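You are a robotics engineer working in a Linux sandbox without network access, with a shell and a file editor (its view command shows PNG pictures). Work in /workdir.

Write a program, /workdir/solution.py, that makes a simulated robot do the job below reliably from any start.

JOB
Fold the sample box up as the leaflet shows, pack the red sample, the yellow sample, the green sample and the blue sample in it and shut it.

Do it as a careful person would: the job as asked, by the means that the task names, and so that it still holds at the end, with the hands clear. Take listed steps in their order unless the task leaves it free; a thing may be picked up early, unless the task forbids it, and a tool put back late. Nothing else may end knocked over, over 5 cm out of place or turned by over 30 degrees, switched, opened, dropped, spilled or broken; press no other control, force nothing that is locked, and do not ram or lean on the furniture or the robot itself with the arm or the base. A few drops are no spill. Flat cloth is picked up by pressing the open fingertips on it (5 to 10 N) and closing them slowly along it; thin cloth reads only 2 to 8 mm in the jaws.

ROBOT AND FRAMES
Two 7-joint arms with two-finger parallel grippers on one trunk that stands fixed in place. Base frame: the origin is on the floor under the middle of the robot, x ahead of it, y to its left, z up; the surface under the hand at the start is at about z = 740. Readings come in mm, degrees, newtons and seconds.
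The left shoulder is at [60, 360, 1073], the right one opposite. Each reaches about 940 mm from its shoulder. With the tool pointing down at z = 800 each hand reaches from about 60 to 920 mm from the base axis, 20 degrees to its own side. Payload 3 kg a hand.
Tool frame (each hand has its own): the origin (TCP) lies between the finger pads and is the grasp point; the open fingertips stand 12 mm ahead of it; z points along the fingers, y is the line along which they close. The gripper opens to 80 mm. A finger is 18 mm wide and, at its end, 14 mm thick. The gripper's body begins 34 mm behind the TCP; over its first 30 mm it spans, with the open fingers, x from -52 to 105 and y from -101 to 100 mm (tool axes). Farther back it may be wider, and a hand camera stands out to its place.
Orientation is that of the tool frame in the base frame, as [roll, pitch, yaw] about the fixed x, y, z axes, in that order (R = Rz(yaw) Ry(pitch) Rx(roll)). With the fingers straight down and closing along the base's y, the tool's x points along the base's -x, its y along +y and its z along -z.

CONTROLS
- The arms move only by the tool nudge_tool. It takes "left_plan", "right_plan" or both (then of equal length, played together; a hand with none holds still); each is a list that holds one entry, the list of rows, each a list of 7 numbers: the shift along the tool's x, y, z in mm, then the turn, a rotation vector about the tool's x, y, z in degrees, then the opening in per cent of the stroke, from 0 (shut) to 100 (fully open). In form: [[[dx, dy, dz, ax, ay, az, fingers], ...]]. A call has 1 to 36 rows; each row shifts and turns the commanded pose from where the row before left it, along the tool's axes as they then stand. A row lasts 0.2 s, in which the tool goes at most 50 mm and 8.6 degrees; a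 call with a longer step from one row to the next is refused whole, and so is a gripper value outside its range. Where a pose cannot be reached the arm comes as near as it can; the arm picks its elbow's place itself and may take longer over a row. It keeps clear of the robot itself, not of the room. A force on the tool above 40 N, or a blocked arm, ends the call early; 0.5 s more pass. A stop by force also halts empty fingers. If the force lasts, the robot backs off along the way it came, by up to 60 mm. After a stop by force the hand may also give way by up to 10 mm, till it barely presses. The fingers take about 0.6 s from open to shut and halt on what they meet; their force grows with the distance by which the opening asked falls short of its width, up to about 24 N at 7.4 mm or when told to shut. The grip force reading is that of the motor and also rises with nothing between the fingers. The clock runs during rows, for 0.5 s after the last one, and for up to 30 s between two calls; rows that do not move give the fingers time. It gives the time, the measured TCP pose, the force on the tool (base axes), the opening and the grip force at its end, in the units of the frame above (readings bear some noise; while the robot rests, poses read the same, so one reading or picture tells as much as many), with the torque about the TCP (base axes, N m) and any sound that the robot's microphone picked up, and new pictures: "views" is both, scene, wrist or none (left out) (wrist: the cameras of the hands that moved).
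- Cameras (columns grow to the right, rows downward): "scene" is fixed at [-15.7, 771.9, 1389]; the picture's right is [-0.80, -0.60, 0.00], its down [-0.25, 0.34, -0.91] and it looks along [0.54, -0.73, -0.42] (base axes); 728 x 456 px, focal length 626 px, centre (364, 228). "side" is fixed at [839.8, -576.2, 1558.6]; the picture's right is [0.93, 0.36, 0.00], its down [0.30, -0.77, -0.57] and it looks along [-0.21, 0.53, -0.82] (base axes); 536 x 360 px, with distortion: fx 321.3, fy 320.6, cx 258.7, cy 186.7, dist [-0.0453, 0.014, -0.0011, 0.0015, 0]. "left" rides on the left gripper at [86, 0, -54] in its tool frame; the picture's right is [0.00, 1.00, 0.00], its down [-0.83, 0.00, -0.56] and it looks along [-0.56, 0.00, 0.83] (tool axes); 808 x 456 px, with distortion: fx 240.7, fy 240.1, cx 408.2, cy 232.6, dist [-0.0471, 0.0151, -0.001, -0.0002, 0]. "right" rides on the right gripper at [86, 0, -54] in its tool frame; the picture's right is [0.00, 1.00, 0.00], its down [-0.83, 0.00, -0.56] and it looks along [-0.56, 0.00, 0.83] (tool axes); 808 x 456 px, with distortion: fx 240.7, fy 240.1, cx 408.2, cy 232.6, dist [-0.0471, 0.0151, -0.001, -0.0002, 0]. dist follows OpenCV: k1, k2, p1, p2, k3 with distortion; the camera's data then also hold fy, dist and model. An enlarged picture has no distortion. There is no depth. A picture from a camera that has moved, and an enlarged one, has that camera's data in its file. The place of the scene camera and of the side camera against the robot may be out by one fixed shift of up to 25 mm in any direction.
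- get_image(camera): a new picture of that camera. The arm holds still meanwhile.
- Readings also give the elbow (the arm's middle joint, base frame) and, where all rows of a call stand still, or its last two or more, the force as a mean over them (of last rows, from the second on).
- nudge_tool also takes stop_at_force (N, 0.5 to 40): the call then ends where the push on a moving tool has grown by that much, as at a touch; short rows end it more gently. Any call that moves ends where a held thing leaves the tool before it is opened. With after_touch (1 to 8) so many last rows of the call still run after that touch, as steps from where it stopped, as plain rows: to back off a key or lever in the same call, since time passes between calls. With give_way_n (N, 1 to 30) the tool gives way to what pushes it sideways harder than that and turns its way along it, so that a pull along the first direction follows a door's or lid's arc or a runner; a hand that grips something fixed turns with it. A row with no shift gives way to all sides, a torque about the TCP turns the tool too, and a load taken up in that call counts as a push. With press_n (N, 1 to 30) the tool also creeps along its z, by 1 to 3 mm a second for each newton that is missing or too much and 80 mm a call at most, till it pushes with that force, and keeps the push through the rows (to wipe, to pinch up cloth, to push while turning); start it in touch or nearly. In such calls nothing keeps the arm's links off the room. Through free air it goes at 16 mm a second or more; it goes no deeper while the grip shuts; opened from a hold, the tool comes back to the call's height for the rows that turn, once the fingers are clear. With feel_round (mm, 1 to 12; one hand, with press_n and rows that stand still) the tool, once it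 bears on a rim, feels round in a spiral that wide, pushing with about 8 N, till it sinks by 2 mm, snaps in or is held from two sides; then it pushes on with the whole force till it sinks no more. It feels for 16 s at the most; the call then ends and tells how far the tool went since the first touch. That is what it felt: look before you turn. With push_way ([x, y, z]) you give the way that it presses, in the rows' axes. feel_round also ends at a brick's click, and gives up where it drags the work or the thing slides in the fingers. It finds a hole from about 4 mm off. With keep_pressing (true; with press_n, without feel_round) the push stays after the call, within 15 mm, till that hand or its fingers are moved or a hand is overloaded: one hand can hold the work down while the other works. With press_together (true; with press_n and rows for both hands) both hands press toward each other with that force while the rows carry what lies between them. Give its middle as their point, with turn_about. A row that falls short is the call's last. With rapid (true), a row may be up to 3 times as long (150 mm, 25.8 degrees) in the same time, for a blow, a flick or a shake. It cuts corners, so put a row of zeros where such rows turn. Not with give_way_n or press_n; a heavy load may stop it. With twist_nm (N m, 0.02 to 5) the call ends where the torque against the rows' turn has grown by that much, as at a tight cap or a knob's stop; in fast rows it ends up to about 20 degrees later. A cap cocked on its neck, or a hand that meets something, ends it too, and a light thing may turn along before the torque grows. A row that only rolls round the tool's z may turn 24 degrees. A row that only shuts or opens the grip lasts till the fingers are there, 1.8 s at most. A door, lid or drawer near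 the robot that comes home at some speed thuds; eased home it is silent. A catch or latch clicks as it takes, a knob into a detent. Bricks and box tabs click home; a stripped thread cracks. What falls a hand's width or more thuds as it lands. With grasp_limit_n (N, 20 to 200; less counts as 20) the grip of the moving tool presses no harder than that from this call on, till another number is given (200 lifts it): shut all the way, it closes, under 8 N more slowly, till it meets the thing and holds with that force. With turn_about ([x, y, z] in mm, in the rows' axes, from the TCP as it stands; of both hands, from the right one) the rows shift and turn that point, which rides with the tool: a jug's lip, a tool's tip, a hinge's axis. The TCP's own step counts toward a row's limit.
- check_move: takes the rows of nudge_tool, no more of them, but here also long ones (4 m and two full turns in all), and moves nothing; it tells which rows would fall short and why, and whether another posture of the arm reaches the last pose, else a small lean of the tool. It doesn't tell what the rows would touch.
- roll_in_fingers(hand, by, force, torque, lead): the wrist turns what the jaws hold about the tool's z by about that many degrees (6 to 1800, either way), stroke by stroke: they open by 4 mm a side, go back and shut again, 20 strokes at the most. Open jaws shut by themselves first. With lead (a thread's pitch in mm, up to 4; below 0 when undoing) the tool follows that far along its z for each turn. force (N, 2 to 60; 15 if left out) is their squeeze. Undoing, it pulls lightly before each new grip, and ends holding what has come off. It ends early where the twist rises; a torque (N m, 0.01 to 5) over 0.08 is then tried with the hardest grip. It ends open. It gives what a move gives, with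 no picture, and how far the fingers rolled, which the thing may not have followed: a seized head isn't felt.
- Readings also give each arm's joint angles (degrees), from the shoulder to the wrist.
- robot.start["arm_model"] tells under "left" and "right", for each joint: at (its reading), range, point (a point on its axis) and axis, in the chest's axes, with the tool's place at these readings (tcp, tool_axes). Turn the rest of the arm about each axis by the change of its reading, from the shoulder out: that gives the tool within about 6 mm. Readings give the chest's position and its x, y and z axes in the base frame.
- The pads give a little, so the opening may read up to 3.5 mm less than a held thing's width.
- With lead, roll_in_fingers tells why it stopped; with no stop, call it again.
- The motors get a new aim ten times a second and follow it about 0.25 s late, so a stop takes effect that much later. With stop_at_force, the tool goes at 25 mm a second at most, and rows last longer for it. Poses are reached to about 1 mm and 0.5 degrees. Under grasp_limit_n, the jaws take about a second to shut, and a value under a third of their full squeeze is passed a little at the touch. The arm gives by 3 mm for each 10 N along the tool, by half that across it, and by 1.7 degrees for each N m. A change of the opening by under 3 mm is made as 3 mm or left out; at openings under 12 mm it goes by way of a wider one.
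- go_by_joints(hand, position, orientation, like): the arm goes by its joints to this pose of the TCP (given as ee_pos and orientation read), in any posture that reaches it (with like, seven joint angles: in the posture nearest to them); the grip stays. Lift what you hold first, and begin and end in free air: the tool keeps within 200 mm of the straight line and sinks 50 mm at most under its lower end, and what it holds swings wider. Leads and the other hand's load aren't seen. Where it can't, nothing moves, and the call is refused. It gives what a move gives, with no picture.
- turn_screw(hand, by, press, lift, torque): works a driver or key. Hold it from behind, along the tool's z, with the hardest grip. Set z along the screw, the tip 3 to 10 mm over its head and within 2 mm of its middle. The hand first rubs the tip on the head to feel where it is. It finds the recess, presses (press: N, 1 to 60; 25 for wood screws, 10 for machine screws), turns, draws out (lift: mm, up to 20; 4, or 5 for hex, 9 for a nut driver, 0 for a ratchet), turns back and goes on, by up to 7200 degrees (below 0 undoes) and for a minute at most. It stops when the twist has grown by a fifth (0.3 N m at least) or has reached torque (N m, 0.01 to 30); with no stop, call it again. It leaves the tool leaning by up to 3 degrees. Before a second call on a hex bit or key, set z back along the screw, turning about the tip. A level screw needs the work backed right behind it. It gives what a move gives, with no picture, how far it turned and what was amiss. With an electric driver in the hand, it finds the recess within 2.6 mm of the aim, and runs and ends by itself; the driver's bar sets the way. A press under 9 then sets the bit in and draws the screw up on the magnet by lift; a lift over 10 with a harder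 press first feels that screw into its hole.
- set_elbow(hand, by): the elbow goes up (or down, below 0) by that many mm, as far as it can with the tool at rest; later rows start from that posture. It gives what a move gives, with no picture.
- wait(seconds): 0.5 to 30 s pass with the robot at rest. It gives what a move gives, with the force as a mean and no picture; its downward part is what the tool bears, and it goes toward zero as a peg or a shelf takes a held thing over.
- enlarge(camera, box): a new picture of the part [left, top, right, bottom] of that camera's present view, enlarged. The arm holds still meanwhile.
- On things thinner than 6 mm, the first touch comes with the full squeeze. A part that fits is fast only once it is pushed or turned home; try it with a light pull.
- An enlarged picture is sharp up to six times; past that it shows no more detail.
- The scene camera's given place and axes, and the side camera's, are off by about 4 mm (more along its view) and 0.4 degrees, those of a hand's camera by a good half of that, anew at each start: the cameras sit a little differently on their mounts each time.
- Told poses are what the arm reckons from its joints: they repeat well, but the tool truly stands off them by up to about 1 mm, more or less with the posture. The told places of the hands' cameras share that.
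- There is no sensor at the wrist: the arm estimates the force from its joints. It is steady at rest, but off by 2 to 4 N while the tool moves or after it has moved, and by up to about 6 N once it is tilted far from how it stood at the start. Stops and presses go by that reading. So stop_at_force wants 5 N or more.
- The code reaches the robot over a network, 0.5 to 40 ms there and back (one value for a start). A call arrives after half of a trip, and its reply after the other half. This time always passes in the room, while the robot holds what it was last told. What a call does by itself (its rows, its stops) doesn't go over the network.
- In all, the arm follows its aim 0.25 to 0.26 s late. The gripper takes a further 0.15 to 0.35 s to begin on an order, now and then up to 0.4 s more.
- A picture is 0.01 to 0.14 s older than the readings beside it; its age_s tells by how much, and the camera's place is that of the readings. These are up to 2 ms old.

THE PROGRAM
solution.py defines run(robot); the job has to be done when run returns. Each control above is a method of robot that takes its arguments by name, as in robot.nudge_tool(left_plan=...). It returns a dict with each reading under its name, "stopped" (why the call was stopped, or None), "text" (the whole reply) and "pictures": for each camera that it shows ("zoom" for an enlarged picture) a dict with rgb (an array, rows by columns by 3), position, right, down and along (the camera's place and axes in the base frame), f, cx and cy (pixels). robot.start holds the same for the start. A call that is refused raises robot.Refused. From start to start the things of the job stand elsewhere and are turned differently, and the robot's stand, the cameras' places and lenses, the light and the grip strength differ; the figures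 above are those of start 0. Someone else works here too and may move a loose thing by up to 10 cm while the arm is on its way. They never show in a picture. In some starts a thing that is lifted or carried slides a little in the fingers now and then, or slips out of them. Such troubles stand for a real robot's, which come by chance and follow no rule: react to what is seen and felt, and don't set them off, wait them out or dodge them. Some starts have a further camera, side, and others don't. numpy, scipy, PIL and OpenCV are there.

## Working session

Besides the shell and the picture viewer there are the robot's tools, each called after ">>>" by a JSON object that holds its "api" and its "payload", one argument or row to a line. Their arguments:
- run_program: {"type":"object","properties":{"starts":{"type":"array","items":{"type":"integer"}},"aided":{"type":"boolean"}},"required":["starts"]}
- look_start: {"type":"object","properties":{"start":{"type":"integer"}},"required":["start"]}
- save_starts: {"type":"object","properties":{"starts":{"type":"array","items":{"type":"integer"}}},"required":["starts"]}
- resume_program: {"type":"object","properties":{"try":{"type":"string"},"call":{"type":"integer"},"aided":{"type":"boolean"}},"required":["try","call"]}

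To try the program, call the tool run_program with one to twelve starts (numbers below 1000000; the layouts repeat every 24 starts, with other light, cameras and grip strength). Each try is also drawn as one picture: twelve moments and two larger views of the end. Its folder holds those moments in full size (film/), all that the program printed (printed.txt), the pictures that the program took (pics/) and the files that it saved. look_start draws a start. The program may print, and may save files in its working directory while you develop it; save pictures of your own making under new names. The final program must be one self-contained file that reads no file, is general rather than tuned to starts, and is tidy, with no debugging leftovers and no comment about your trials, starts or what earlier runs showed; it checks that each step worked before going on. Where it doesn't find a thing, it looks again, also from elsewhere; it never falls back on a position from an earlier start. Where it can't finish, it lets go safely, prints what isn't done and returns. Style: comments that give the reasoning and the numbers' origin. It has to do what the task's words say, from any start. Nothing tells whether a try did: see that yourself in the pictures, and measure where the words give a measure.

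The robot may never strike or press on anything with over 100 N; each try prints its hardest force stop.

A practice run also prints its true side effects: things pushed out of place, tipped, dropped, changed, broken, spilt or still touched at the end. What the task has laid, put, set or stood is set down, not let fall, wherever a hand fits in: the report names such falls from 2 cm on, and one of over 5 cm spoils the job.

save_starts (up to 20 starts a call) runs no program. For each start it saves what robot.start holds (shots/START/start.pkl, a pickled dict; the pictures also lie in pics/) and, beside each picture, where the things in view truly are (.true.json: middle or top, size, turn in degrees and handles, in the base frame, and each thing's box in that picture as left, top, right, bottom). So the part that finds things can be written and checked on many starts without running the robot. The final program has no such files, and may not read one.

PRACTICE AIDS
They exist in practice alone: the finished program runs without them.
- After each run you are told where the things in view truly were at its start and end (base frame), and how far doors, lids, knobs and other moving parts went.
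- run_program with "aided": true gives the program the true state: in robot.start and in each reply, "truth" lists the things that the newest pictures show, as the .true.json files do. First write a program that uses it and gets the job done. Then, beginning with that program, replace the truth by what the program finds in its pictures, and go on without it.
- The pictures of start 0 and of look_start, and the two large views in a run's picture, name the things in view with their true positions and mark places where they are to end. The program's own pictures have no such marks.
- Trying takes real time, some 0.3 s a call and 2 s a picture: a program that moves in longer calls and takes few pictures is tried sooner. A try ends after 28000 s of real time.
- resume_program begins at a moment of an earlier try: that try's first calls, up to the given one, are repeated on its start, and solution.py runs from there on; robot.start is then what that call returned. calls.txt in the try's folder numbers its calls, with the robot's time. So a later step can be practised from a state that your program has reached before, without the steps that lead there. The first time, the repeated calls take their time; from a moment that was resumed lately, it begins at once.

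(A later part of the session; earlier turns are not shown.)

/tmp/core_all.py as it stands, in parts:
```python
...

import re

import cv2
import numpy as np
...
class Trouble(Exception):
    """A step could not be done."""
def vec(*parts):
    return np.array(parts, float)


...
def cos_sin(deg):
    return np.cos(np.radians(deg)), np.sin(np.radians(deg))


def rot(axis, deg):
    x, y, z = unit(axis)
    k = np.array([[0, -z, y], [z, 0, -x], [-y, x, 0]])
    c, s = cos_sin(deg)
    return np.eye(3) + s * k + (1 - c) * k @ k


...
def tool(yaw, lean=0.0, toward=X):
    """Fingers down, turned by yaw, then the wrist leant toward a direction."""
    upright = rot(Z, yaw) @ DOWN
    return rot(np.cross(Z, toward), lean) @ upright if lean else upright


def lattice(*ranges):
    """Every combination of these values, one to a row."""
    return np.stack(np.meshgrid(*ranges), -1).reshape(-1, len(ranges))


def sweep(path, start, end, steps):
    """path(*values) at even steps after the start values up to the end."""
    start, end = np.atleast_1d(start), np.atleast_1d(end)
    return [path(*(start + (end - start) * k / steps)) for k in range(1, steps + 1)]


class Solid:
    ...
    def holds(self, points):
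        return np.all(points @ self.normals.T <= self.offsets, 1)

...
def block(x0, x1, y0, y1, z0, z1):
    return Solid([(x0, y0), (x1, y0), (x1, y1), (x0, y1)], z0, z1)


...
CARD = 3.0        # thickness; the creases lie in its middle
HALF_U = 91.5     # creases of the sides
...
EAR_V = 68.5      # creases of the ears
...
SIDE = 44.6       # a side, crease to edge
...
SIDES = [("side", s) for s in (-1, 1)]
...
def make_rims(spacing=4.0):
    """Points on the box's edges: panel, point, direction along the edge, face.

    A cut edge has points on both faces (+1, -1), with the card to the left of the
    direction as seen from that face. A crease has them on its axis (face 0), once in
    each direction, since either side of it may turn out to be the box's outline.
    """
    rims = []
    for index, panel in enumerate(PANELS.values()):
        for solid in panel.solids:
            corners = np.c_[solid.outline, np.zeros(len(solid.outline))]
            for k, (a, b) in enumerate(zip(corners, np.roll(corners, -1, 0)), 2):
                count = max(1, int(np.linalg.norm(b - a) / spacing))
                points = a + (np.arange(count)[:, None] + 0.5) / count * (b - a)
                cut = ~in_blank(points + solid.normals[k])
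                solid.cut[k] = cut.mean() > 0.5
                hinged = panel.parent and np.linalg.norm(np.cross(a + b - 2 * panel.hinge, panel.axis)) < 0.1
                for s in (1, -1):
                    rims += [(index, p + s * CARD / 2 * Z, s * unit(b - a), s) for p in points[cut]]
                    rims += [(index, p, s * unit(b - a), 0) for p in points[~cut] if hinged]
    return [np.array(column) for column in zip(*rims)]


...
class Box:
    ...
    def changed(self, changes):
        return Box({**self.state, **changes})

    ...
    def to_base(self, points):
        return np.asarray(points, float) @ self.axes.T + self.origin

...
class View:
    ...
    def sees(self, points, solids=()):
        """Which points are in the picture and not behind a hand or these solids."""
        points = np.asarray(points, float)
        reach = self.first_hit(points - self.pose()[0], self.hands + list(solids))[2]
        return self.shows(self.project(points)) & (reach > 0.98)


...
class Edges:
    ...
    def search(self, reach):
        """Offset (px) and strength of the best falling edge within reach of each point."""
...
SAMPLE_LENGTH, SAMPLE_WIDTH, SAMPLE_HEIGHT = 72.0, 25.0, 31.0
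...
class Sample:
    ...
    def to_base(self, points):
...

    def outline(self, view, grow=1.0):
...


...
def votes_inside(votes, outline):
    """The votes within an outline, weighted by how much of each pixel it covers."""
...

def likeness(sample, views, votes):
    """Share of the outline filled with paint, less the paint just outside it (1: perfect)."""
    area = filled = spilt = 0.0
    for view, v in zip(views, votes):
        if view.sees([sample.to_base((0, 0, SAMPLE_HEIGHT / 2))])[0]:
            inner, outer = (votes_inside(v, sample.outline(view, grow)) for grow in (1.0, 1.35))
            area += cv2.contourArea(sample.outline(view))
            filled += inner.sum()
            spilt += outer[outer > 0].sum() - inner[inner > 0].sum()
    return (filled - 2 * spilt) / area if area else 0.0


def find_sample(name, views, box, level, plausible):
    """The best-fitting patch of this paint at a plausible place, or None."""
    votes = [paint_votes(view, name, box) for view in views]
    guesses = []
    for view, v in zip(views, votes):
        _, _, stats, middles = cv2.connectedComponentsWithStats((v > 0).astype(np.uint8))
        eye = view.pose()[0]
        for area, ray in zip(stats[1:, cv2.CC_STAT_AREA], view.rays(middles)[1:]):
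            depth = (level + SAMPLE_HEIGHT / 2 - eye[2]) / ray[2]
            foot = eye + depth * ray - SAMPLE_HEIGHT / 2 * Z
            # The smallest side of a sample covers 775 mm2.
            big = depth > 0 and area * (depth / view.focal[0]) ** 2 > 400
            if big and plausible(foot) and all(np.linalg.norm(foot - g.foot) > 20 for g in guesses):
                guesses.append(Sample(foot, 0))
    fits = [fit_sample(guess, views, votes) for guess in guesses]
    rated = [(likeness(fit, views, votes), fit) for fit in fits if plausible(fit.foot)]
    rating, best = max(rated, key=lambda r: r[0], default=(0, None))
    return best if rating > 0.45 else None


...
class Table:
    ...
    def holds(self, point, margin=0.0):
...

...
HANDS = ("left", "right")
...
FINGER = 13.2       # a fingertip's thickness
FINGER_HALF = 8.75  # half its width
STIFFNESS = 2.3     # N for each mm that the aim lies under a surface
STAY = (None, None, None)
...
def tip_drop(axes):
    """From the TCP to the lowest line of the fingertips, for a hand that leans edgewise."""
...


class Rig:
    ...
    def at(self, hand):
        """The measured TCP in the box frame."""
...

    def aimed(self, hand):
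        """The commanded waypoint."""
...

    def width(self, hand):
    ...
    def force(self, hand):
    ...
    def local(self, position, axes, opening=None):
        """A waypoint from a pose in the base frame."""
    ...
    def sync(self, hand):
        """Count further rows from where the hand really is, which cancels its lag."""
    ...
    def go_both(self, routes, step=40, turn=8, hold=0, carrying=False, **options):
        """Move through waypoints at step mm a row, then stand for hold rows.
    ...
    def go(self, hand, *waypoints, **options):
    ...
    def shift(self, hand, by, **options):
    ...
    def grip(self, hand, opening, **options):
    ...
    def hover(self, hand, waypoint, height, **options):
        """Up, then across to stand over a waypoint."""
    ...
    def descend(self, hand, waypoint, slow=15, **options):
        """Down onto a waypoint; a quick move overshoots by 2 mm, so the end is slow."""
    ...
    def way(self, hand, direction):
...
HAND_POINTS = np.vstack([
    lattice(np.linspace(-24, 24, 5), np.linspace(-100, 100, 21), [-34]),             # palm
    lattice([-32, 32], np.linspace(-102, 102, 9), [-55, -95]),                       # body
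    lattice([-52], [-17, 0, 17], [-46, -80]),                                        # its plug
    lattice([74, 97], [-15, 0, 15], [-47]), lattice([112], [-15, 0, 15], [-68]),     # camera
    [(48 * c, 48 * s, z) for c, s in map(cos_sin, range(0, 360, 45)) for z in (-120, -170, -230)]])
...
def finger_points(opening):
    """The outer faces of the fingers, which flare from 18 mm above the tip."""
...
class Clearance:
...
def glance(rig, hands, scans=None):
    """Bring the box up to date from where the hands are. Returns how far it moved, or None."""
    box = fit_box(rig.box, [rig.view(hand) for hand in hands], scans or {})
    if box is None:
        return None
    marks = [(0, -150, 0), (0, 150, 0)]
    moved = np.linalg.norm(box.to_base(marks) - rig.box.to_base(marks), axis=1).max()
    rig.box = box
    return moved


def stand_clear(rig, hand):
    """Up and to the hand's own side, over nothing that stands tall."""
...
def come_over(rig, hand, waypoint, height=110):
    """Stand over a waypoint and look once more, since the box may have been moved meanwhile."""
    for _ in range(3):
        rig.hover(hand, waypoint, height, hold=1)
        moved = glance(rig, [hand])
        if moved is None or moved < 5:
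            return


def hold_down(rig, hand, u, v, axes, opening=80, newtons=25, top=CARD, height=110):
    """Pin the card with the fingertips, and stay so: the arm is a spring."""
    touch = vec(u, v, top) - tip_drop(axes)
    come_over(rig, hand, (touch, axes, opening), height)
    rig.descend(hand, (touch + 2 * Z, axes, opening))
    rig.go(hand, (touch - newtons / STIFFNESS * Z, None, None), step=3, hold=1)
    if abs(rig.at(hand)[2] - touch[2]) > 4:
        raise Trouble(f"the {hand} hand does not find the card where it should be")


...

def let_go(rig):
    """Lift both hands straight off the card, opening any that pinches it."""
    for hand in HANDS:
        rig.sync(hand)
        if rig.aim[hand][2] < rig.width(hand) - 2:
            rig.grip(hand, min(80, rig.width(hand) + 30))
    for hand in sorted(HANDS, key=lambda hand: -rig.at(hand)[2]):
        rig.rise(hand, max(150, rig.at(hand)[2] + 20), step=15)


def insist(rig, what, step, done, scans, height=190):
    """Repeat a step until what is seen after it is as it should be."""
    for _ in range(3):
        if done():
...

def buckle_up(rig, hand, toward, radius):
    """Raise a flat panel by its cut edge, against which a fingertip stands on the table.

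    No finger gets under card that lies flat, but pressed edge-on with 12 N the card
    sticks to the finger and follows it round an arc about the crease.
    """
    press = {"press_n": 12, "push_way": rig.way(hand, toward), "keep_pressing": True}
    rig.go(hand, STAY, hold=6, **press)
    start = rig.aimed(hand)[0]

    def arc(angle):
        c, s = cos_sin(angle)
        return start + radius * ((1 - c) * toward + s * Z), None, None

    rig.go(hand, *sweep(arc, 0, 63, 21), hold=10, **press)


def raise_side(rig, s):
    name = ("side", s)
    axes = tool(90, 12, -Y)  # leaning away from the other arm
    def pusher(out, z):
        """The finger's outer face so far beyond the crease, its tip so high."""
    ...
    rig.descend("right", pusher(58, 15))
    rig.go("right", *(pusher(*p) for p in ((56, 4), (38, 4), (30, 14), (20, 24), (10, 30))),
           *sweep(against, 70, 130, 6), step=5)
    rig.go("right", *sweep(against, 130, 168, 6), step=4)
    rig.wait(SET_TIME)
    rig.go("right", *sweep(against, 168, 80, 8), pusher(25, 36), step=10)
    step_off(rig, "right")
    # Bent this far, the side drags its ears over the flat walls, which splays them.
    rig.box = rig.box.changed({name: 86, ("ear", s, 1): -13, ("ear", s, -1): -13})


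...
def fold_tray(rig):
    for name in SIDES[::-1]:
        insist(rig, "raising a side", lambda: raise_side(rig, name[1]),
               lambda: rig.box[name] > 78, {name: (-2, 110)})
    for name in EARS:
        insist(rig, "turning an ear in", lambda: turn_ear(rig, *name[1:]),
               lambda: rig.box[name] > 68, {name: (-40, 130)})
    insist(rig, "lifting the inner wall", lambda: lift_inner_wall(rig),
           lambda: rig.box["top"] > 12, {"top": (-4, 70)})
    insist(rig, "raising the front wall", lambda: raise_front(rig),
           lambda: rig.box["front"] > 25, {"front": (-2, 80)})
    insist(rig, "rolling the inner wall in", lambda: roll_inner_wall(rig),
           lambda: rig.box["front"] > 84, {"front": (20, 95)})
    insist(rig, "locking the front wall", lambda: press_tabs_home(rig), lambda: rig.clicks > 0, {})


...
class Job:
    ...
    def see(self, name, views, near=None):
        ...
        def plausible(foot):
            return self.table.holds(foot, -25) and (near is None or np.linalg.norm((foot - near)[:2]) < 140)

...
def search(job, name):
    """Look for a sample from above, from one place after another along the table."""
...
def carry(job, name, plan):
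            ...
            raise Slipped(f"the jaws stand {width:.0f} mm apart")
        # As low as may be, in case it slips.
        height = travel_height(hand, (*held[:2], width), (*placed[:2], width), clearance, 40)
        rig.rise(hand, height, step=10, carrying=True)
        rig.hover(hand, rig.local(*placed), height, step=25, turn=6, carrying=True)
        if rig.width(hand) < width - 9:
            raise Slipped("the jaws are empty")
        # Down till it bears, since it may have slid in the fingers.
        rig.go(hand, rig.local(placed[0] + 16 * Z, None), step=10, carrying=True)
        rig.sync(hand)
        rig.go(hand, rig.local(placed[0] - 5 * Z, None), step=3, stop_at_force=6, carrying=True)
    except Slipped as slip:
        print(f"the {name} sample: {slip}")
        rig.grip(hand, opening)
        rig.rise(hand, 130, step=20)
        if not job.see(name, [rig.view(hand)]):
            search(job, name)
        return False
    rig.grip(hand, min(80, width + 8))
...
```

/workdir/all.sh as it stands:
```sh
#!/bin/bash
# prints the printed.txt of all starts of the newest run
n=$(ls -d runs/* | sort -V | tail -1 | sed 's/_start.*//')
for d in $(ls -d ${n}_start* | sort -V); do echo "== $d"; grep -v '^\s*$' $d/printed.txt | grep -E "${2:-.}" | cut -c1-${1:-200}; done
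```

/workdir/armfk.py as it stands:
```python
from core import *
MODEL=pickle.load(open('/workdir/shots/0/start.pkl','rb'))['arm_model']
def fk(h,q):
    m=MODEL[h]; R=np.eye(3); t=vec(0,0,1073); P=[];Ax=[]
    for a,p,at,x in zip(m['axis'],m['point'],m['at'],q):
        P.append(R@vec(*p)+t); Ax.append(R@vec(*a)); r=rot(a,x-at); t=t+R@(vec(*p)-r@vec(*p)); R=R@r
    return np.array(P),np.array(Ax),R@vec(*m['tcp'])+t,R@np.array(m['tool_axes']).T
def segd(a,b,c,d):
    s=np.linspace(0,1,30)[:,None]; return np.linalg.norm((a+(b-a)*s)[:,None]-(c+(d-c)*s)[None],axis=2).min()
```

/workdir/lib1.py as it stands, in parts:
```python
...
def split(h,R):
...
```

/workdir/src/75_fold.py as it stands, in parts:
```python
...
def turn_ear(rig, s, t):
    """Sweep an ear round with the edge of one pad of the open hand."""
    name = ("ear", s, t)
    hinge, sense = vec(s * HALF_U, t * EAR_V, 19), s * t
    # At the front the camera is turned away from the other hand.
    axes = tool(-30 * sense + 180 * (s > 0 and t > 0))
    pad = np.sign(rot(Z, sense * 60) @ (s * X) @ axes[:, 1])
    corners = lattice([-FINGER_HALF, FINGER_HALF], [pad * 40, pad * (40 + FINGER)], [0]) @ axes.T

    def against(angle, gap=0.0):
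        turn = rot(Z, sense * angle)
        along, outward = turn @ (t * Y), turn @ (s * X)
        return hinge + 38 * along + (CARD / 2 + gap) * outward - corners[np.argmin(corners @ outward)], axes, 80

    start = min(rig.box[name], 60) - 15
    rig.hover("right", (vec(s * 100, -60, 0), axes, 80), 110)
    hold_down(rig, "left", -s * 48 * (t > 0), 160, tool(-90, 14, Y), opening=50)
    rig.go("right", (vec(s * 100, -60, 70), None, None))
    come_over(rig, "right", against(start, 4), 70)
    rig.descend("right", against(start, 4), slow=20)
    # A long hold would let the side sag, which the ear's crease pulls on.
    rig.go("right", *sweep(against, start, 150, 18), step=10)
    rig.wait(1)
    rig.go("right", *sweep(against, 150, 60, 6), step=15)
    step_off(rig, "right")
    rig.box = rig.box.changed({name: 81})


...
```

View /workdir/v/a.png

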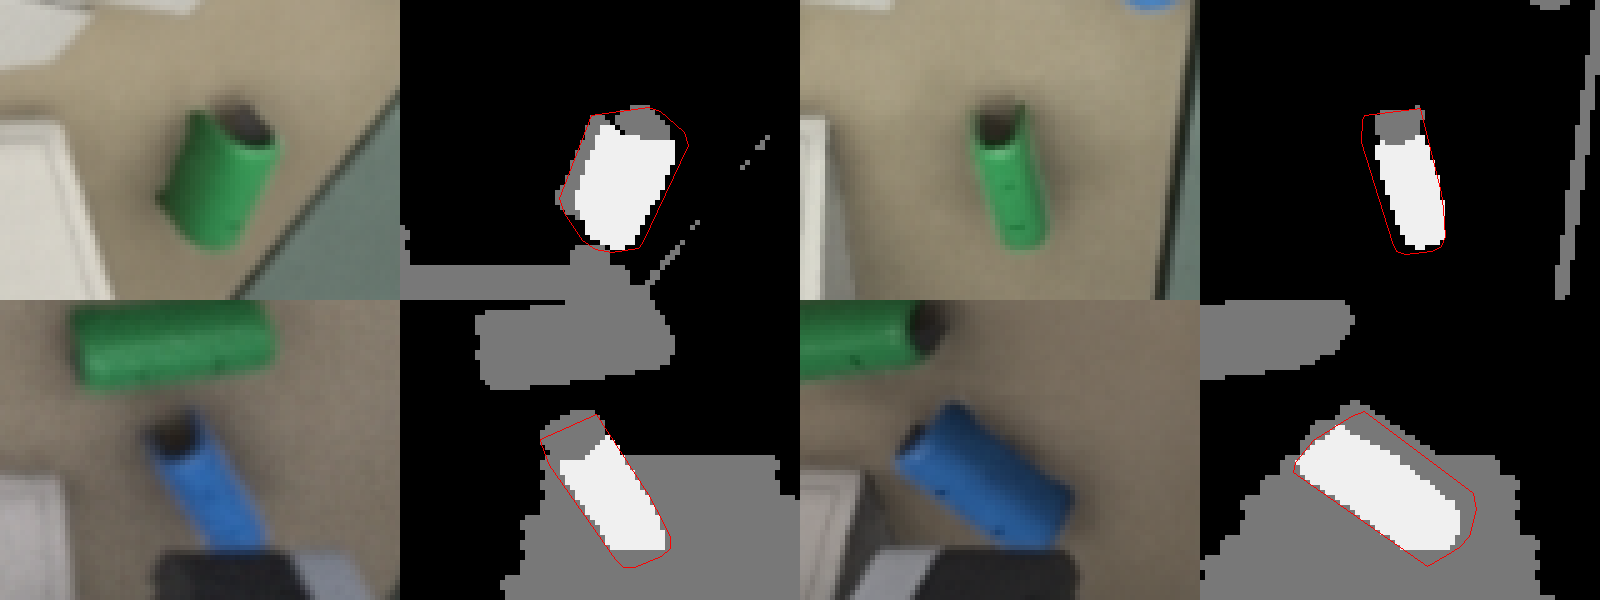

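```bash
cd /workdir; cat > ed.py <<'E'
def sub(f,a,b,many=False):
    f='/workdir/src/'+[x for x in __import__('os').listdir('/workdir/src') if x.startswith(f)][0] if f[:2].isdigit() else f
    s=open(f).read(); assert s.count(a)>=1,(f,a); assert many or s.count(a)==1,(f,a,s.count(a)); open(f,'w').write(s.replace(a,b))
def fn(f,name,new):
    import re,os
    f='/workdir/src/'+[x for x in os.listdir('/workdir/src') if x.startswith(f)][0]
    s=open(f).read(); m=re.search(r'^( *)def '+name+r'\(',s,re.M); ind=m.group(1)
    e=re.search(r'\n\n+(?=^ {0,%d}\S)'%len(ind),s[m.end():],re.M); end=m.end()+e.start() if e else len(s.rstrip('\n'))
    open(f,'w').write(s[:m.start()]+new.strip('\n')+s[end:])
E
python3 - <<'E'
from ed import *
fn('50','likeness','''
def likeness(sample, views, votes):
    """Share of the outline filled with paint, less the paint just outside it."""
    area = filled = spilt = 0.0
    for view, v in zip(views, votes):
        inner, outer = (votes_inside(v, sample.outline(view, grow)) for grow in (1.0, 1.35))
        if inner.max() > 0 or view.sees([sample.to_base((0, 0, SAMPLE_HEIGHT / 2))])[0]:
            area += cv2.contourArea(sample.outline(view))
            filled += inner.sum()
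            spilt += outer[outer > 0].sum() - inner[inner > 0].sum()
    return (filled - 2 * spilt) / area if area else 0.0
''')
sub('50','''    return best if rating > 0.45 else None''','''    # Seen end on, into its dark hollow, a sample still rates 0.45.
    return best if rating > 0.33 else None''')
sub('85','''            return self.table.holds(foot, -25) and (near is None or np.linalg.norm((foot - near)[:2]) < 140)''',
'''            """On the job's own table, short of the tray of pots at its right end."""
            return (self.table.holds(foot, -25) and foot[1] > self.table.right_end + 30
                    and (near is None or np.linalg.norm((foot - near)[:2]) < 140))''')
sub('85','rig.local(placed[0] + 16 * Z, None)','rig.local(placed[0] + 16 * Z, placed[1])')
sub('85','rig.local(placed[0] - 5 * Z, None)','rig.local(placed[0] - 5 * Z, placed[1])')
sub('70','''            rig.box = box
            return views
''','''            rig.box = box
            # Shut, the fingers hide other parts of the table than open.
            rig.go_both({hand: [(None, None, 0)] for hand in HANDS}, hold=4)
            return views + [rig.view(hand) for hand in HANDS]
''')
fn('70','hold_down','''
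def hold_down(rig, hand, u, v, axes, opening=80, newtons=27, top=CARD, height=110):
    """Pin the card with the fingertips, and stay so: the arm is a spring."""
    touch = vec(u, v, top) - tip_drop(axes)
    come_over(rig, hand, (touch, axes, opening), height)
    rig.descend(hand, (touch + 2 * Z, axes, opening))
    unloaded = rig.force(hand)[2]
    rig.go(hand, (touch - 0.8 * newtons / STIFFNESS * Z, None, None), step=3, hold=2)
    if abs(rig.at(hand)[2] - touch[2]) > 4:
        raise Trouble(f"the {hand} hand does not find the card where it should be")
    missing = newtons - (rig.force(hand)[2] - min(unloaded, 0))
    rig.shift(hand, -np.clip(missing / STIFFNESS, 0, 6) * Z, step=2, hold=1)
''')
fn('75','let_go','''
def let_go(rig):
    """Open what pinches, then lift both hands together, which keeps the arms apart."""
    for hand in HANDS:
        rig.sync(hand)
        if rig.aim[hand][2] < rig.width(hand) - 2:
            rig.grip(hand, min(80, rig.width(hand) + 30))
    lift = np.clip(150 - min(rig.at(hand)[2] for hand in HANDS), 30, 140)
    for move in (vec(0, 0, lift), vec(0, 60, 0)):
        with suppress(Trouble):
            rig.go_both({hand: [(rig.aimed(hand)[0] + move * vec(1, side, 1), None, None)]
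                         for hand, side in zip(HANDS, (1, -1))}, step=15)
''')
sub('00','import re\n','import re\nfrom contextlib import suppress\n')
fn('75','buckle_up','''
def buckle_up(rig, hand, toward, radius):
    """Raise a flat panel by its cut edge, against which a fingertip stands on the table.

    No finger gets under card that lies flat, but pressed edge-on with 12 N the card
    sticks to the finger and follows it round an arc about the crease. Returns whether it
    did: a finger that has lost the edge is carried on far past the arc's end.
    """
    press = {"press_n": 12, "push_way": rig.way(hand, toward), "keep_pressing": True}
    rig.go(hand, STAY, hold=6, **press)
    start = rig.aimed(hand)[0]

    def arc(angle):
        c, s = cos_sin(angle)
        return start + radius * ((1 - c) * toward + s * Z), None, None

    rig.go(hand, *sweep(arc, 0, 63, 21), hold=10, **press)
    return (rig.at(hand) - arc(63)[0]) @ toward < 40
''')
sub('75','''    for _ in range(3):
        if rig.box[name] > 20:
            break
        # Aimed a little low, the tip stands firmly on the table, or past its edge under the card.
        rig.descend("right", pusher(51, -2.5))
        buckle_up(rig, "right", -s * X, SIDE)
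        rig.hover("right", pusher(58, 0), 80, hold=1)
        rig.box = rig.box.changed({name: 30})
        glance(rig, ["right"], {name: (-2, 100)})
''','''    if rig.box[name] < 20:
        # Aimed a little low, the tip stands firmly on the table, or past its edge under the card.
        rig.descend("right", pusher(51, -2.5))
        if not buckle_up(rig, "right", -s * X, SIDE):
            raise Trouble("the finger has slipped off the card's edge")
        rig.hover("right", pusher(58, 0), 80)
''')
sub('75','''rig.box.changed({name: 86, ("ear", s, 1): -13, ("ear", s, -1): -13})''','''rig.box.changed({name: 87, ("ear", s, 1): -20, ("ear", s, -1): -20})''')
sub('75','''    for name in SIDES[::-1]:
        insist(rig, "raising a side", lambda: raise_side(rig, name[1]),
               lambda: rig.box[name] > 78, {name: (-2, 110)})''','''    for s in (1, -1):
        insist(rig, "raising a side", lambda: raise_side(rig, s), lambda: rig.box["side", s] > 78,
               {("side", s): (-2, 110), ("ear", s, 1): (-50, 10), ("ear", s, -1): (-50, 10)})''')
E
python3 - <<'E'
from core import *
exec(open('dev.py').read().split('_BODY=')[1].join(['_BODY=','']).split('_paths=')[0])
def gapinfo(a,b):
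    pts=np.vstack([HAND_POINTS,finger_points(a[2])])@a[1].T+a[0]; q=(pts-b[0])@b[1]
    S=_BODY+[block(-9,9,s*b[2]/2,s*(b[2]/2+15),-34,12) for s in(-1,1)]
    r=[((q@x.normals.T-x.offsets).max(1),i) for i,x in enumerate(S)]; d,i=min(r,key=lambda t:t[0].min())
    return round(d.min()),i,((pts[d.argmin()]-a[0])@a[1]).round()
for s,t in((-1,1),(1,1),(-1,-1),(1,-1)):
    hinge, sense = vec(s * HALF_U, t * EAR_V, 19), s * t
    axes = tool(-30 * sense + 180 * (s > 0 and t > 0))
    pad = np.sign(rot(Z, sense * 60) @ (s * X) @ axes[:, 1])
    corners = lattice([-FINGER_HALF, FINGER_HALF], [pad * 40, pad * (40 + FINGER)], [0]) @ axes.T
    def against(angle, gap=0.0):
        turn = rot(Z, sense * angle)
        along, outward = turn @ (t * Y), turn @ (s * X)
        return hinge + 38 * along + (CARD / 2 + gap) * outward - corners[np.argmin(corners @ outward)], axes, 80
    ax=tool(-90,14,Y); L=(vec(-s*48*(t>0),160,3)-tip_drop(ax),ax,50)
    for a in (-50,-28,0,30,60,90,120,150): print(s,t,a,against(a)[0].round(),gapinfo(against(a),L),gapinfo(L,against(a))) if t>0 else 0
E
```

```text
-1 1 -50 [-103.   41.   19.] (46, 1, array([-32.,  51., -55.])) (42, 4, array([ -32., -102.,  -55.]))
-1 1 -28 [-98.  62.  19.] (31, 1, array([-52.,  17., -46.])) (26, 2, array([ -32., -102.,  -55.]))
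-1 1 0 [-81.  67.  19.] (24, 1, array([-32.,  51., -55.])) (15, 4, array([ -32., -102.,  -95.]))
-1 1 30 [-61.  63.  19.] (13, 1, array([-32.,  51., -55.])) (12, 1, array([ -32., -102.,  -55.]))
-1 1 60 [-47.  50.  19.] (5, 1, array([-32.,  76., -55.])) (6, 1, array([ -32., -102.,  -55.]))
-1 1 90 [-26.  40.  19.] (2, 1, array([-32., 102., -55.])) (-3, 1, array([ -32., -102.,  -55.]))
-1 1 120 [-30.  21.  19.] (12, 1, array([-32., 102., -55.])) (11, 1, array([ -32., -102.,  -55.]))
-1 1 150 [-37.  -5.  19.] (37, 1, array([-32., 102., -55.])) (31, 1, array([ -32., -102.,  -55.]))
1 1 -50 [103.  41.  19.] (46, 1, array([-32., -51., -55.])) (42, 4, array([-32., 102., -55.]))
1 1 -28 [98. 62. 19.] (31, 1, array([-52., -17., -46.])) (26, 2, array([-32., 102., -55.]))
1 1 0 [81. 67. 19.] (24, 1, array([-32., -51., -55.])) (15, 4, array([-32., 102., -95.]))
1 1 30 [61. 63. 19.] (13, 1, array([-32., -51., -55.])) (12, 1, array([-32., 102., -55.]))
1 1 60 [47. 50. 19.] (5, 1, array([-32., -77., -55.])) (6, 1, array([-32., 102., -55.]))
1 1 90 [26. 40. 19.] (2, 1, array([ -32., -102.,  -55.])) (-3, 1, array([-32., 102., -55.]))
1 1 120 [30. 21. 19.] (12, 1, array([ -32., -102.,  -55.])) (11, 1, array([-32., 102., -55.]))
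1 1 150 [37. -5. 19.] (37, 1, array([ -32., -102.,  -55.])) (31, 1, array([-32., 102., -55.]))
```

```bash
cd /workdir; python3 - <<'E'
from ed import *
sub('75','(t > 0), 160, tool(-90, 14, Y)','(t > 0), 162, tool(-90, 14, Y)')
E
./build.py
```

```text
2107 lines
```

>>> {"api": "run_program", "payload": {
  "starts": [0,2,11],
  "aided": true
}}

```text
start 0: the program ran to its end; ended at 962 s after 492 calls; force stops 2, the hardest at 47 N; side effects: none; picture: runs/069_start0/film.png
truly, at the start (base frame, mm): sample box middle [660.0, -165.0, 741.0], turned 176.0 degrees; red sample middle [561.0, 61.0, 755.0], turned 115.0 degrees; sample box inside top [660.0, -167.0, 743.0], turned 176.0 degrees; yellow sample middle [805.0, 85.0, 755.0], turned 39.0 degrees; green sample middle [733.0, 71.0, 755.0], turned -105.0 degrees; blue sample middle [659.0, 139.0, 755.0], turned -146.0 degrees; sample box back wall middle [653.0, -260.0, 741.0], turned to -0.0 degrees (shut 90.0, open 0.0); sample box right back ear middle [540.0, -251.0, 741.0], turned to 0.0 degrees (shut 90.0, open 0.0); sample box lid middle [647.0, -348.0, 741.0], turned to 0.0 degrees (shut 90.0, open 0.0); sample box right lid wing middle [543.0, -344.0, 741.0], turned to 0.0 degrees (shut 90.0, open 0.0); sample box right side middle [546.0, -158.0, 741.0], turned to 0.0 degrees (shut 90.0, open 0.0); sample box left back ear middle [767.0, -267.0, 741.0], turned to 0.0 degrees (shut 90.0, open 0.0); sample box lid flap middle [641.0, -433.0, 741.0], turned to 0.0 degrees (shut 90.0, open 0.0); sample box left lid wing middle [751.0, -358.0, 741.0], turned to 0.0 degrees (shut 90.0, open 0.0); sample box left side middle [774.0, -173.0, 741.0], turned to 0.0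 degrees (shut 90.0, open 0.0); sample box front wall middle [667.0, -71.0, 741.0], turned to -0.0 degrees (shut 90.0, open 0.0)
truly, at the end (base frame, mm): sample box middle [601.0, -197.0, 741.0], turned 180.0 degrees; red sample middle [633.0, 45.0, 752.0], turned 102.0 degrees; sample box inside top [601.0, -199.0, 743.0], turned 180.0 degrees; yellow sample middle [805.0, 85.0, 755.0], turned 39.0 degrees; green sample middle [733.0, 71.0, 755.0], turned -105.0 degrees; blue sample middle [659.0, 139.0, 755.0], turned -146.0 degrees; sample box right back ear middle [535.0, -268.0, 764.0], turned to 83.2 degrees (shut 90.0, open 0.0); sample box lid middle [600.0, -379.0, 761.0], turned to 9.4 degrees (shut 90.0, open 0.0); sample box right lid wing middle [502.0, -378.0, 774.0], turned to 50.6 degrees (shut 90.0, open 0.0); sample box left back ear middle [668.0, -270.0, 764.0], turned to 80.5 degrees (shut 90.0, open 0.0); sample box back wall middle [601.0, -292.0, 743.0], turned to 4.5 degrees (shut 90.0, open 0.0); sample box lid flap middle [600.0, -450.0, 794.0], turned to 54.4 degrees (shut 90.0, open 0.0); sample box left lid wing middle [698.0, -379.0, 775.0], turned to 51.7 degrees (shut 90.0, open 0.0); sample box right side middle [510.0, -197.0, 764.0], turned to 89.7 degrees (shut 90.0, open 0.0); sample box wall top middle [602.0, -129.0, 787.0], turned to 86.6 degrees (shut 90.0, open 0.0); sample box left side middle [693.0, -198.0, 764.0], turned to 89.0 degrees (shut 90.0, open 0.0)
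truly, parts that move: sample box back wall turns from 90 (shut) to 0 (open) degrees: -0 at the start, -1.6 to 39.3 on the way, 4.5 at the end; sample box right back ear turns from 90 (shut) to 0 (open) degrees: 0 at the start, -33.4 to 153.6 on the way, 83.2 at the end; sample box lid turns from 90 (shut) to 0 (open) degrees: 0 at the start, -0.1 to 26.6 on the way, 9.4 at the end; sample box right lid wing turns from 90 (shut) to 0 (open) degrees: 0 at the start, 0 to 97.6 on the way, 50.6 at the end; sample box right side turns from 90 (shut) to 0 (open) degrees: 0 at the start, -0.2 to 147.9 on the way, 89.7 at the end; sample box left back ear turns from 90 (shut) to 0 (open) degrees: 0 at the start, -42.2 to 148.6 on the way, 80.5 at the end; sample box lid flap turns from 90 (shut) to 0 (open) degrees: 0 at the start, 0 to 95.6 on the way, 54.4 at the end; sample box left lid wing turns from 90 (shut) to 0 (open) degrees: 0 at the start, 0 to 98.3 on the way, 51.7 at the end

start 2: the program ran to its end; ended at 402 s after 230 calls; force stops 3, the hardest at 46 N; side effects: none; picture: runs/069_start2/film.png
truly, at the start (base frame, mm): sample box middle [629.0, -302.0, 741.0], turned -164.0 degrees; red sample middle [556.0, 10.0, 755.0], turned -87.0 degrees; sample box inside top [630.0, -304.0, 743.0], turned -164.0 degrees; yellow sample middle [594.0, -89.0, 755.0], turned 4.0 degrees; green sample middle [769.0, -119.0, 755.0], turned 101.0 degrees; blue sample middle [848.0, -84.0, 755.0], turned 35.0 degrees; sample box right side middle [520.0, -334.0, 741.0], turned to 0.0 degrees (shut 90.0, open 0.0); sample box right back ear middle [546.0, -424.0, 741.0], turned to 0.0 degrees (shut 90.0, open 0.0); sample box right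 front ear middle [493.0, -241.0, 741.0], turned to -0.0 degrees (shut 90.0, open 0.0); piston needle middle [397.0, 110.0, 772.0], turned 90.0 degrees; sample box right lid wing middle [581.0, -510.0, 741.0], turned to 0.0 degrees (shut 90.0, open 0.0); sample box back wall middle [656.0, -393.0, 741.0], turned to -0.0 degrees (shut 90.0, open 0.0); piston needle middle [397.0, 160.0, 772.0], turned 90.0 degrees; sample box inner wall middle [589.0, -162.0, 741.0], turned to 0.0 degrees (shut 90.0, open 0.0); sample box front wall middle [603.0, -211.0, 741.0], turned to -0.0 degrees (shut 90.0, open 0.0); sample box lid middle [680.0, -478.0, 741.0], turned to -0.0 degrees (shut 90.0, open 0.0)
truly, at the end (base frame, mm): sample box middle [599.0, -240.0, 742.0], turned -179.0 degrees; red sample middle [556.0, 10.0, 755.0], turned -87.0 degrees; sample box inside top [599.0, -242.0, 743.0], turned -179.0 degrees; yellow sample middle [676.0, -35.0, 755.0], turned 150.0 degrees; green sample middle [769.0, -119.0, 755.0], turned 101.0 degrees; blue sample middle [848.0, -84.0, 755.0], turned 35.0 degrees; sample box right back ear middle [496.0, -331.0, 764.0], turned to -33.1 degrees (shut 90.0, open 0.0); sample box back wall middle [600.0, -334.0, 742.0], turned to 0.0 degrees (shut 90.0, open 0.0); sample box left back ear middle [699.0, -332.0, 764.0], turned to -12.7 degrees (shut 90.0, open 0.0); sample box lid middle [602.0, -423.0, 741.0], turned to 0.0 degrees (shut 90.0, open 0.0); sample box right side middle [509.0, -241.0, 764.0], turned to 91.6 degrees (shut 90.0, open 0.0); sample box right lid wing middle [498.0, -427.0, 742.0], turned to 0.1 degrees (shut 90.0, open 0.0); sample box left side middle [692.0, -239.0, 764.0], turned to 86.5 degrees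 (shut 90.0, open 0.0); sample box left lid wing middle [705.0, -425.0, 742.0], turned to 0.1 degrees (shut 90.0, open 0.0); sample box lid flap middle [602.0, -508.0, 742.0], turned to 0.0 degrees (shut 90.0, open 0.0); piston needle middle [397.0, 160.0, 772.0], turned 90.0 degrees
truly, parts that move: sample box right side turns from 90 (shut) to 0 (open) degrees: 0 at the start, -0.8 to 156 on the way, 91.6 at the end; sample box right back ear turns from 90 (shut) to 0 (open) degrees: 0 at the start, -63.3 to 0 on the way, -33.1 at the end; sample box right front ear turns from 90 (shut) to 0 (open) degrees: -0 at the start, -63.3 to 0.2 on the way, -33 at the end; sample box right lid wing turns from 90 (shut) to 0 (open) degrees: 0 at the start, 0 to 0.1 on the way, 0.1 at the end; sample box back wall turns from 90 (shut) to 0 (open) degrees: -0 at the start, -0.1 to -0 on the way, 0 at the end; sample box inner wall turns from 90 (shut) to 0 (open) degrees: 0 at the start, 0 to 0.1 on the way, 0 at the end; sample box front wall turns from 90 (shut) to 0 (open) degrees: -0 at the start, -0 to 0.2 on the way, -0 at the end; sample box lid turns from 90 (shut) to 0 (open) degrees: -0 at the start, -0 to -0 on the way, 0 at the end

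start 11: the program ran to its end; ended at 469 s after 269 calls; force stops 0; side effects: none; picture: runs/069_start11/film.png
truly, at the start (base frame, mm): sample box middle [699.0, -31.0, 741.0], turned 165.0 degrees; red sample middle [600.0, 188.0, 755.0], turned -114.0 degrees; sample box inside top [698.0, -33.0, 743.0], turned 165.0 degrees; yellow sample middle [681.0, 185.0, 755.0], turned -86.0 degrees; green sample middle [916.0, 159.0, 755.0], turned 11.0 degrees; blue sample middle [762.0, 209.0, 755.0], turned -173.0 degrees; piston needle middle [447.0, 360.0, 772.0], turned 90.0 degrees; piston needle middle [447.0, 310.0, 772.0], turned 90.0 degrees; sample box lid middle [653.0, -209.0, 741.0], turned to -0.0 degrees (shut 90.0, open 0.0); piston needle middle [447.0, 410.0, 772.0], turned 90.0 degrees; sample box back wall middle [675.0, -123.0, 741.0], turned to -0.0 degrees (shut 90.0, open 0.0); sample box right lid wing middle [551.0, -186.0, 741.0], turned to 0.0 degrees (shut 90.0, open 0.0); sample box lid flap middle [632.0, -291.0, 741.0], turned to 0.0 degrees (shut 90.0, open 0.0); valve spring middle [399.0, 360.0, 760.0], turned 90.0 degrees; sample box right back ear middle [565.0, -94.0, 741.0], turned to 0.0 degrees (shut 90.0, open 0.0); valve spring middle [399.0, 310.0, 760.0], turned 90.0 degrees
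truly, at the end (base frame, mm): sample box middle [621.0, -92.0, 742.0], turned -180.0 degrees; red sample middle [600.0, 188.0, 755.0], turned -114.0 degrees; sample box inside top [621.0, -93.0, 743.0], turned -180.0 degrees; yellow sample middle [681.0, 175.0, 755.0], turned 180.0 degrees; green sample middle [916.0, 159.0, 755.0], turned 11.0 degrees; blue sample middle [762.0, 209.0, 755.0], turned -173.0 degrees; sample box right back ear middle [554.0, -164.0, 765.0], turned to 80.8 degrees (shut 90.0, open 0.0); sample box left back ear middle [690.0, -163.0, 766.0], turned to 81.7 degrees (shut 90.0, open 0.0); sample box back wall middle [622.0, -186.0, 741.0], turned to -0.0 degrees (shut 90.0, open 0.0); sample box lid middle [622.0, -275.0, 741.0], turned to 0.0 degrees (shut 90.0, open 0.0); sample box right side middle [528.0, -92.0, 764.0], turned to 86.7 degrees (shut 90.0, open 0.0); sample box right lid wing middle [519.0, -278.0, 742.0], turned to 0.0 degrees (shut 90.0, open 0.0); piston needle middle [447.0, 310.0, 772.0], turned 90.0 degrees; sample box left side middle [715.0, -91.0, 764.0], turned to 84.3 degrees (shut 90.0, open 0.0); piston needle middle [447.0, 360.0, 772.0], turned 90.0 degrees; sample box left lid wing middle [726.0, -277.0, 742.0], turned to 0.9 degrees (shut 90.0, open 0.0)
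truly, parts that move: sample box lid turns from 90 (shut) to 0 (open) degrees: -0 at the start, -0 to 0.1 on the way, 0 at the end; sample box back wall turns from 90 (shut) to 0 (open) degrees: -0 at the start, -0 to -0 on the way, -0 at the end; sample box right lid wing turns from 90 (shut) to 0 (open) degrees: 0 at the start, 0 to 0 on the way, 0 at the end; sample box lid flap turns from 90 (shut) to 0 (open) degrees: 0 at the start, 0 to 0 on the way, 0 at the end; sample box right back ear turns from 90 (shut) to 0 (open) degrees: 0 at the start, -55 to 149.2 on the way, 80.8 at the end; sample box right front ear turns from 90 (shut) to 0 (open) degrees: -0 at the start, -55.1 to -0 on the way, -26.9 at the end; sample box right side turns from 90 (shut) to 0 (open) degrees: 0 at the start, -1.7 to 153.5 on the way, 86.7 at the end; sample box inner wall turns from 90 (shut) to 0 (open) degrees: 0 at the start, 0 to 1.1 on the way, 0 at the end
```

```bash
cd /workdir; ./all.sh 200; python3 guard.py
```

```text
== runs/069_start0
>> #0 survey t=0 real=0
   edge504 ends -580 132
>> #28 clear_the_way t=44 real=43
>> #28 slide_blank t=44 real=43
#44 look2 ok 690/690 0s d(-1.5,0.6,-0.3) 
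>> #52 raise_side[1] t=86 real=81
#80 look2 ok 706/708 1s d(-1.9,0.4,-0.1) FS87/88 FFE-20/-19 FBE-19/-19
>> #80 raise_side[-1] t=147 real=151
#108 look2 ok 577/586 1s d(-1.7,0.6,-0.4) NS87/87 NFE4/-15 NBE-16/-15
>> #108 turn_ear[-1, -1] t=209 real=226
#132 look2 ok 560/579 1s d(-1.5,0.3,-0.2) NFE5/-15 NBE84/83
>> #132 turn_ear[1, -1] t=251 real=277
   hand gap 11 at 145
#156 look2 ok 538/559 1s d(-1.3,0.2,-0.2) NFE5/-15 FBE81/81
>> #156 turn_ear[-1, 1] t=291 real=326
  #168 TXT ['stopped in row 3 (right hand): the force on the tool passed its limit at 47 N (the readings are from after the stop); the commanded pose is now the measured one']
turning an ear in: stopped in row 3 (right hand): the force on the tool passed its limit at 47 N (the readings are from after the stop); the commanded pose is now the measured one
#176 look2 ok 565/585 1s d(-2.2,0.7,-0.5) NFE-8/-11
>> #176 turn_ear[-1, 1] t=323 real=359
   hand gap -7 at 189
#200 look2 ok 563/578 1s d(-1.6,0.4,-0.5) NFE82/82
>> #200 turn_ear[1, 1] t=364 real=405
   hand gap -6 at 213
#224 look2 ok 539/550 1s d(-1.4,0.4,-0.5) FFE81/80
>> #224 lift_inner_wall t=408 real=456
  #233 TXT ['stopped in row 4 (left hand): the force on the tool passed its limit at 44 N (the readings are from after the stop); the commanded pose is now the measured one']
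lifting the inner wall: stopped in row 4 (left hand): the force on the tool passed its limit at 44 N (the readings are from after the stop); the commanded pose is now the measured one
#242 look2 ok 538/554 1s d(-1.3,1.1,-0.4) WT-0/-0
>> #242 lift_inner_wall t=435 real=484
#262 look2 ok 540/553 1s d(-1.9,0.3,0.3) WT22/20
>> #262 raise_front t=473 real=526
   hand gap 6 at 273
#282 look2 ok 502/541 1s d(-1.0,0.6,0.3) FW41/39 WT26/30
>> #282 roll_inner_wall t=514 real=571
#324 look2 ok 434/455 1s d(-1.3,0.4,-0.4) FW91/90
>> #324 press_tabs_home t=592 real=695
  #331 TXT ['heard: click, click']
#338 look2 ok 435/455 0s d(-1.1,0.5,-0.4) 
>> #338 raise_back t=617 real=714
   hand gap 9 at 351
#361 look2 ok 405/421 4s d(-1.0,1.2,0.1) FBE80/85 BW39/39 LID10/11
>> #361 bend_in_air[('wing', 1)] t=674 real=808
#382 look2 ok 408/432 5s d(-0.9,1.3,-0.0) NS86/90 FBE80/85 BW38/39 LID10/8 FWG58/52
>> #382 bend_in_air[('wing', -1)] t=718 real=860
#403 look2 ok 419/444 4s d(-0.7,0.8,-0.5) FBE81/85 BW38/39 LID10/8 NW51/51 FWG56/52
>> #403 bend_in_air['flap'] t=761 real=916
#424 look2 ok 417/442 4s d(-1.5,0.4,-0.4) NS86/90 BW5/5 LID5/6 FL57/54
>> #424 crease_on_table['flap'] t=809 real=973
#446 look2 ok 422/443 1s d(-1.0,0.5,-0.3) FL55/54
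>> #446 crease_on_table['flap'] t=862 real=1026
#468 look2 ok 418/439 1s d(-1.0,0.4,-0.4) FL58/54
>> #468 crease_on_table['flap'] t=910 real=1083
#490 look2 ok 420/438 1s d(-1.1,0.2,-0.5) FL58/54
Stopped at: creasing a wing or the flap. Not done: folding the lid, packing the samples, shutting the lid.
END 492 NS90 FS89 NBE83 FBE80 WT87 BW4 LID9 FL54 NW51 FWG52 |601,-197,0 y0 t0 real=1145
== runs/069_start2
>> #0 survey t=0 real=0
#28 see red d(2.8,-2.4,-1) tilt0 0s
#28 see yellow d(2.4,-2.3,0) tilt0 0s
#28 see green d(3.9,-1.6,-1) tilt0 0s
#28 see blue d(2.6,-4.3,-2) tilt0 1s
   edge504 ends -680 32
>> #28 clear_the_way t=44 real=44
   left cost0 askew0 open50 (596,-91)->(679,-38,150)
#35 see yellow d(2.8,-2.4,0) tilt0 0s
#37 see yellow d(2.3,-2.5,-0) tilt0 0s
#48 see yellow d(1.0,-2.4,1) tilt0 0s
    True off [-3.   3.  14.6] 0 tilt 0  |629,-302,1 y16 t0
>> #48 slide_blank t=80 real=80
#64 look2 ok 690/691 0s d(2.0,-2.4,0.2) 
#84 look2 ok 686/688 0s d(0.9,-2.4,-0.8) 
#104 look2 ok 690/691 0s d(1.6,-2.2,-0.5) 
>> #112 raise_side[1] t=184 real=190
#140 look2 ok 699/701 1s d(1.7,-2.2,0.1) FS86/86 FFE-14/-13 FBE-13/-13
>> #140 raise_side[-1] t=245 real=267
#168 look2 ok 622/629 1s d(1.9,-2.3,-0.5) NS91/92 NFE-33/-33 NBE-33/-33
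>> #168 turn_ear[-1, -1] t=307 real=345
  #179 TXT ['stopped in row 2 (right hand): the force on the tool passed its limit at 40 N (the readings are from after the stop); the commanded pose is now the measured one']
turning an ear in: stopped in row 2 (right hand): the force on the tool passed its limit at 40 N (the readings are from after the stop); the commanded pose is now the measured one
#187 look2 ok 620/627 1s d(2.1,-2.6,-0.5) NBE-34/-33
>> #187 turn_ear[-1, -1] t=337 real=374
  #199 TXT ['stopped in row 3 (right hand): the force on the tool passed its limit at 46 N (the readings are from after the stop); the commanded pose is now the measured one']
turning an ear in: stopped in row 3 (right hand): the force on the tool passed its limit at 46 N (the readings are from after the stop); the commanded pose is now the measured one
#207 look2 ok 617/621 1s d(1.1,-2.5,-0.6) NBE-34/-33
>> #207 turn_ear[-1, -1] t=368 real=403
  #219 TXT ['stopped in row 3 (right hand): the force on the tool passed its limit at 44 N (the readings are from after the stop); the commanded pose is now the measured one']
turning an ear in: stopped in row 3 (right hand): the force on the tool passed its limit at 44 N (the readings are from after the stop); the commanded pose is now the measured one
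#227 look2 ok 621/625 1s d(1.9,-2.4,-0.7) NBE-34/-33
Stopped at: turning an ear in. Not done: folding the tray, folding the lid, packing the samples, shutting the lid.
END 229 NS92 FS86 NBE-33 FBE-13 |599,-240,1 y1 t0 real=435
== runs/069_start11
>> #0 survey t=0 real=0
#28 see green d(2.0,-2.0,4) tilt0 0s
#28 see blue d(3.0,0.0,2) tilt0 0s
   edge552 ends -480 232
>> #28 clear_the_way t=45 real=46
   left cost0 askew0 open38 (682,184)->(682,177,0)
    True off [-1.  -2.  14.8] 0 tilt 0  |699,-31,1 y-15 t0
>> #47 slide_blank t=74 real=75
#63 look2 ok 685/685 0s d(0.7,0.7,0.1) 
#83 look2 ok 692/692 0s d(0.5,0.1,-0.2) 
#103 look2 ok 691/691 0s d(1.4,0.9,-0.4) 
>> #111 raise_side[1] t=179 real=188
#139 look2 ok 713/713 1s d(1.4,-0.0,-0.7) FS86/86 FFE-13/-13 FBE-13/-13
>> #139 raise_side[-1] t=239 real=267
#167 look2 ok 625/625 1s d(1.8,1.0,0.1) NS90/90 NFE-27/-27 NBE-28/-27
>> #167 turn_ear[-1, -1] t=300 real=347
   hand gap 11 at 180
#191 look2 ok 626/627 1s d(1.0,0.7,0.1) NBE83/81
>> #191 turn_ear[1, -1] t=343 real=395
   hand gap 10 at 204
#215 look2 ok 601/602 1s d(1.1,0.5,0.2) FBE83/82
>> #215 turn_ear[-1, 1] t=383 real=445
  #224 TXT ['right hand out of reach, approached as far as the arm can: row 4 (row 4: the arm would meet the other arm; short by 14.0 mm and 0.0 degrees)']
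turning an ear in: the right hand cannot reach its place
#232 look2 ok 556/571 1s d(0.8,0.5,0.2) NS83/87 NFE-28/-27
>> #232 turn_ear[-1, 1] t=411 real=471
  #241 TXT ['right hand out of reach, approached as far as the arm can: row 4 (row 4: the arm would meet the other arm; short by 14.0 mm and 0.0 degrees)']
turning an ear in: the right hand cannot reach its place
#249 look2 ok 561/574 1s d(1.0,0.8,0.2) NS82/87 NFE-28/-27
>> #249 turn_ear[-1, 1] t=439 real=497
  #258 TXT ['right hand out of reach, approached as far as the arm can: row 4 (row 4: the arm would meet the other arm; short by 13.0 mm and 0.0 degrees)']
turning an ear in: the right hand cannot reach its place
#266 look2 ok 564/574 1s d(1.4,0.9,0.2) NS82/87 NFE-28/-27
Stopped at: turning an ear in. Not done: folding the tray, folding the lid, packing the samples, shutting the lid.
END 268 NS87 FS84 NBE81 FBE82 FWG1 |621,-92,1 y0 t0 real=522
069_start0 raise_side[1] guard109; raise_side[-1] Rnear304; bend_in_air[('wing', -1)] rJ7:1; crease_on_table['flap'] Lfar716; crease_on_table['flap'] Lfar715; crease_on_table['flap'] Lfar716
069_start11 turn_ear[-1, 1] guard95; turn_ear[-1, 1] guard94; turn_ear[-1, 1] guard94
069_start2 raise_side[1] guard96; raise_side[-1] Rnear298; turn_ear[-1, -1] F33; turn_ear[-1, -1] F31
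```

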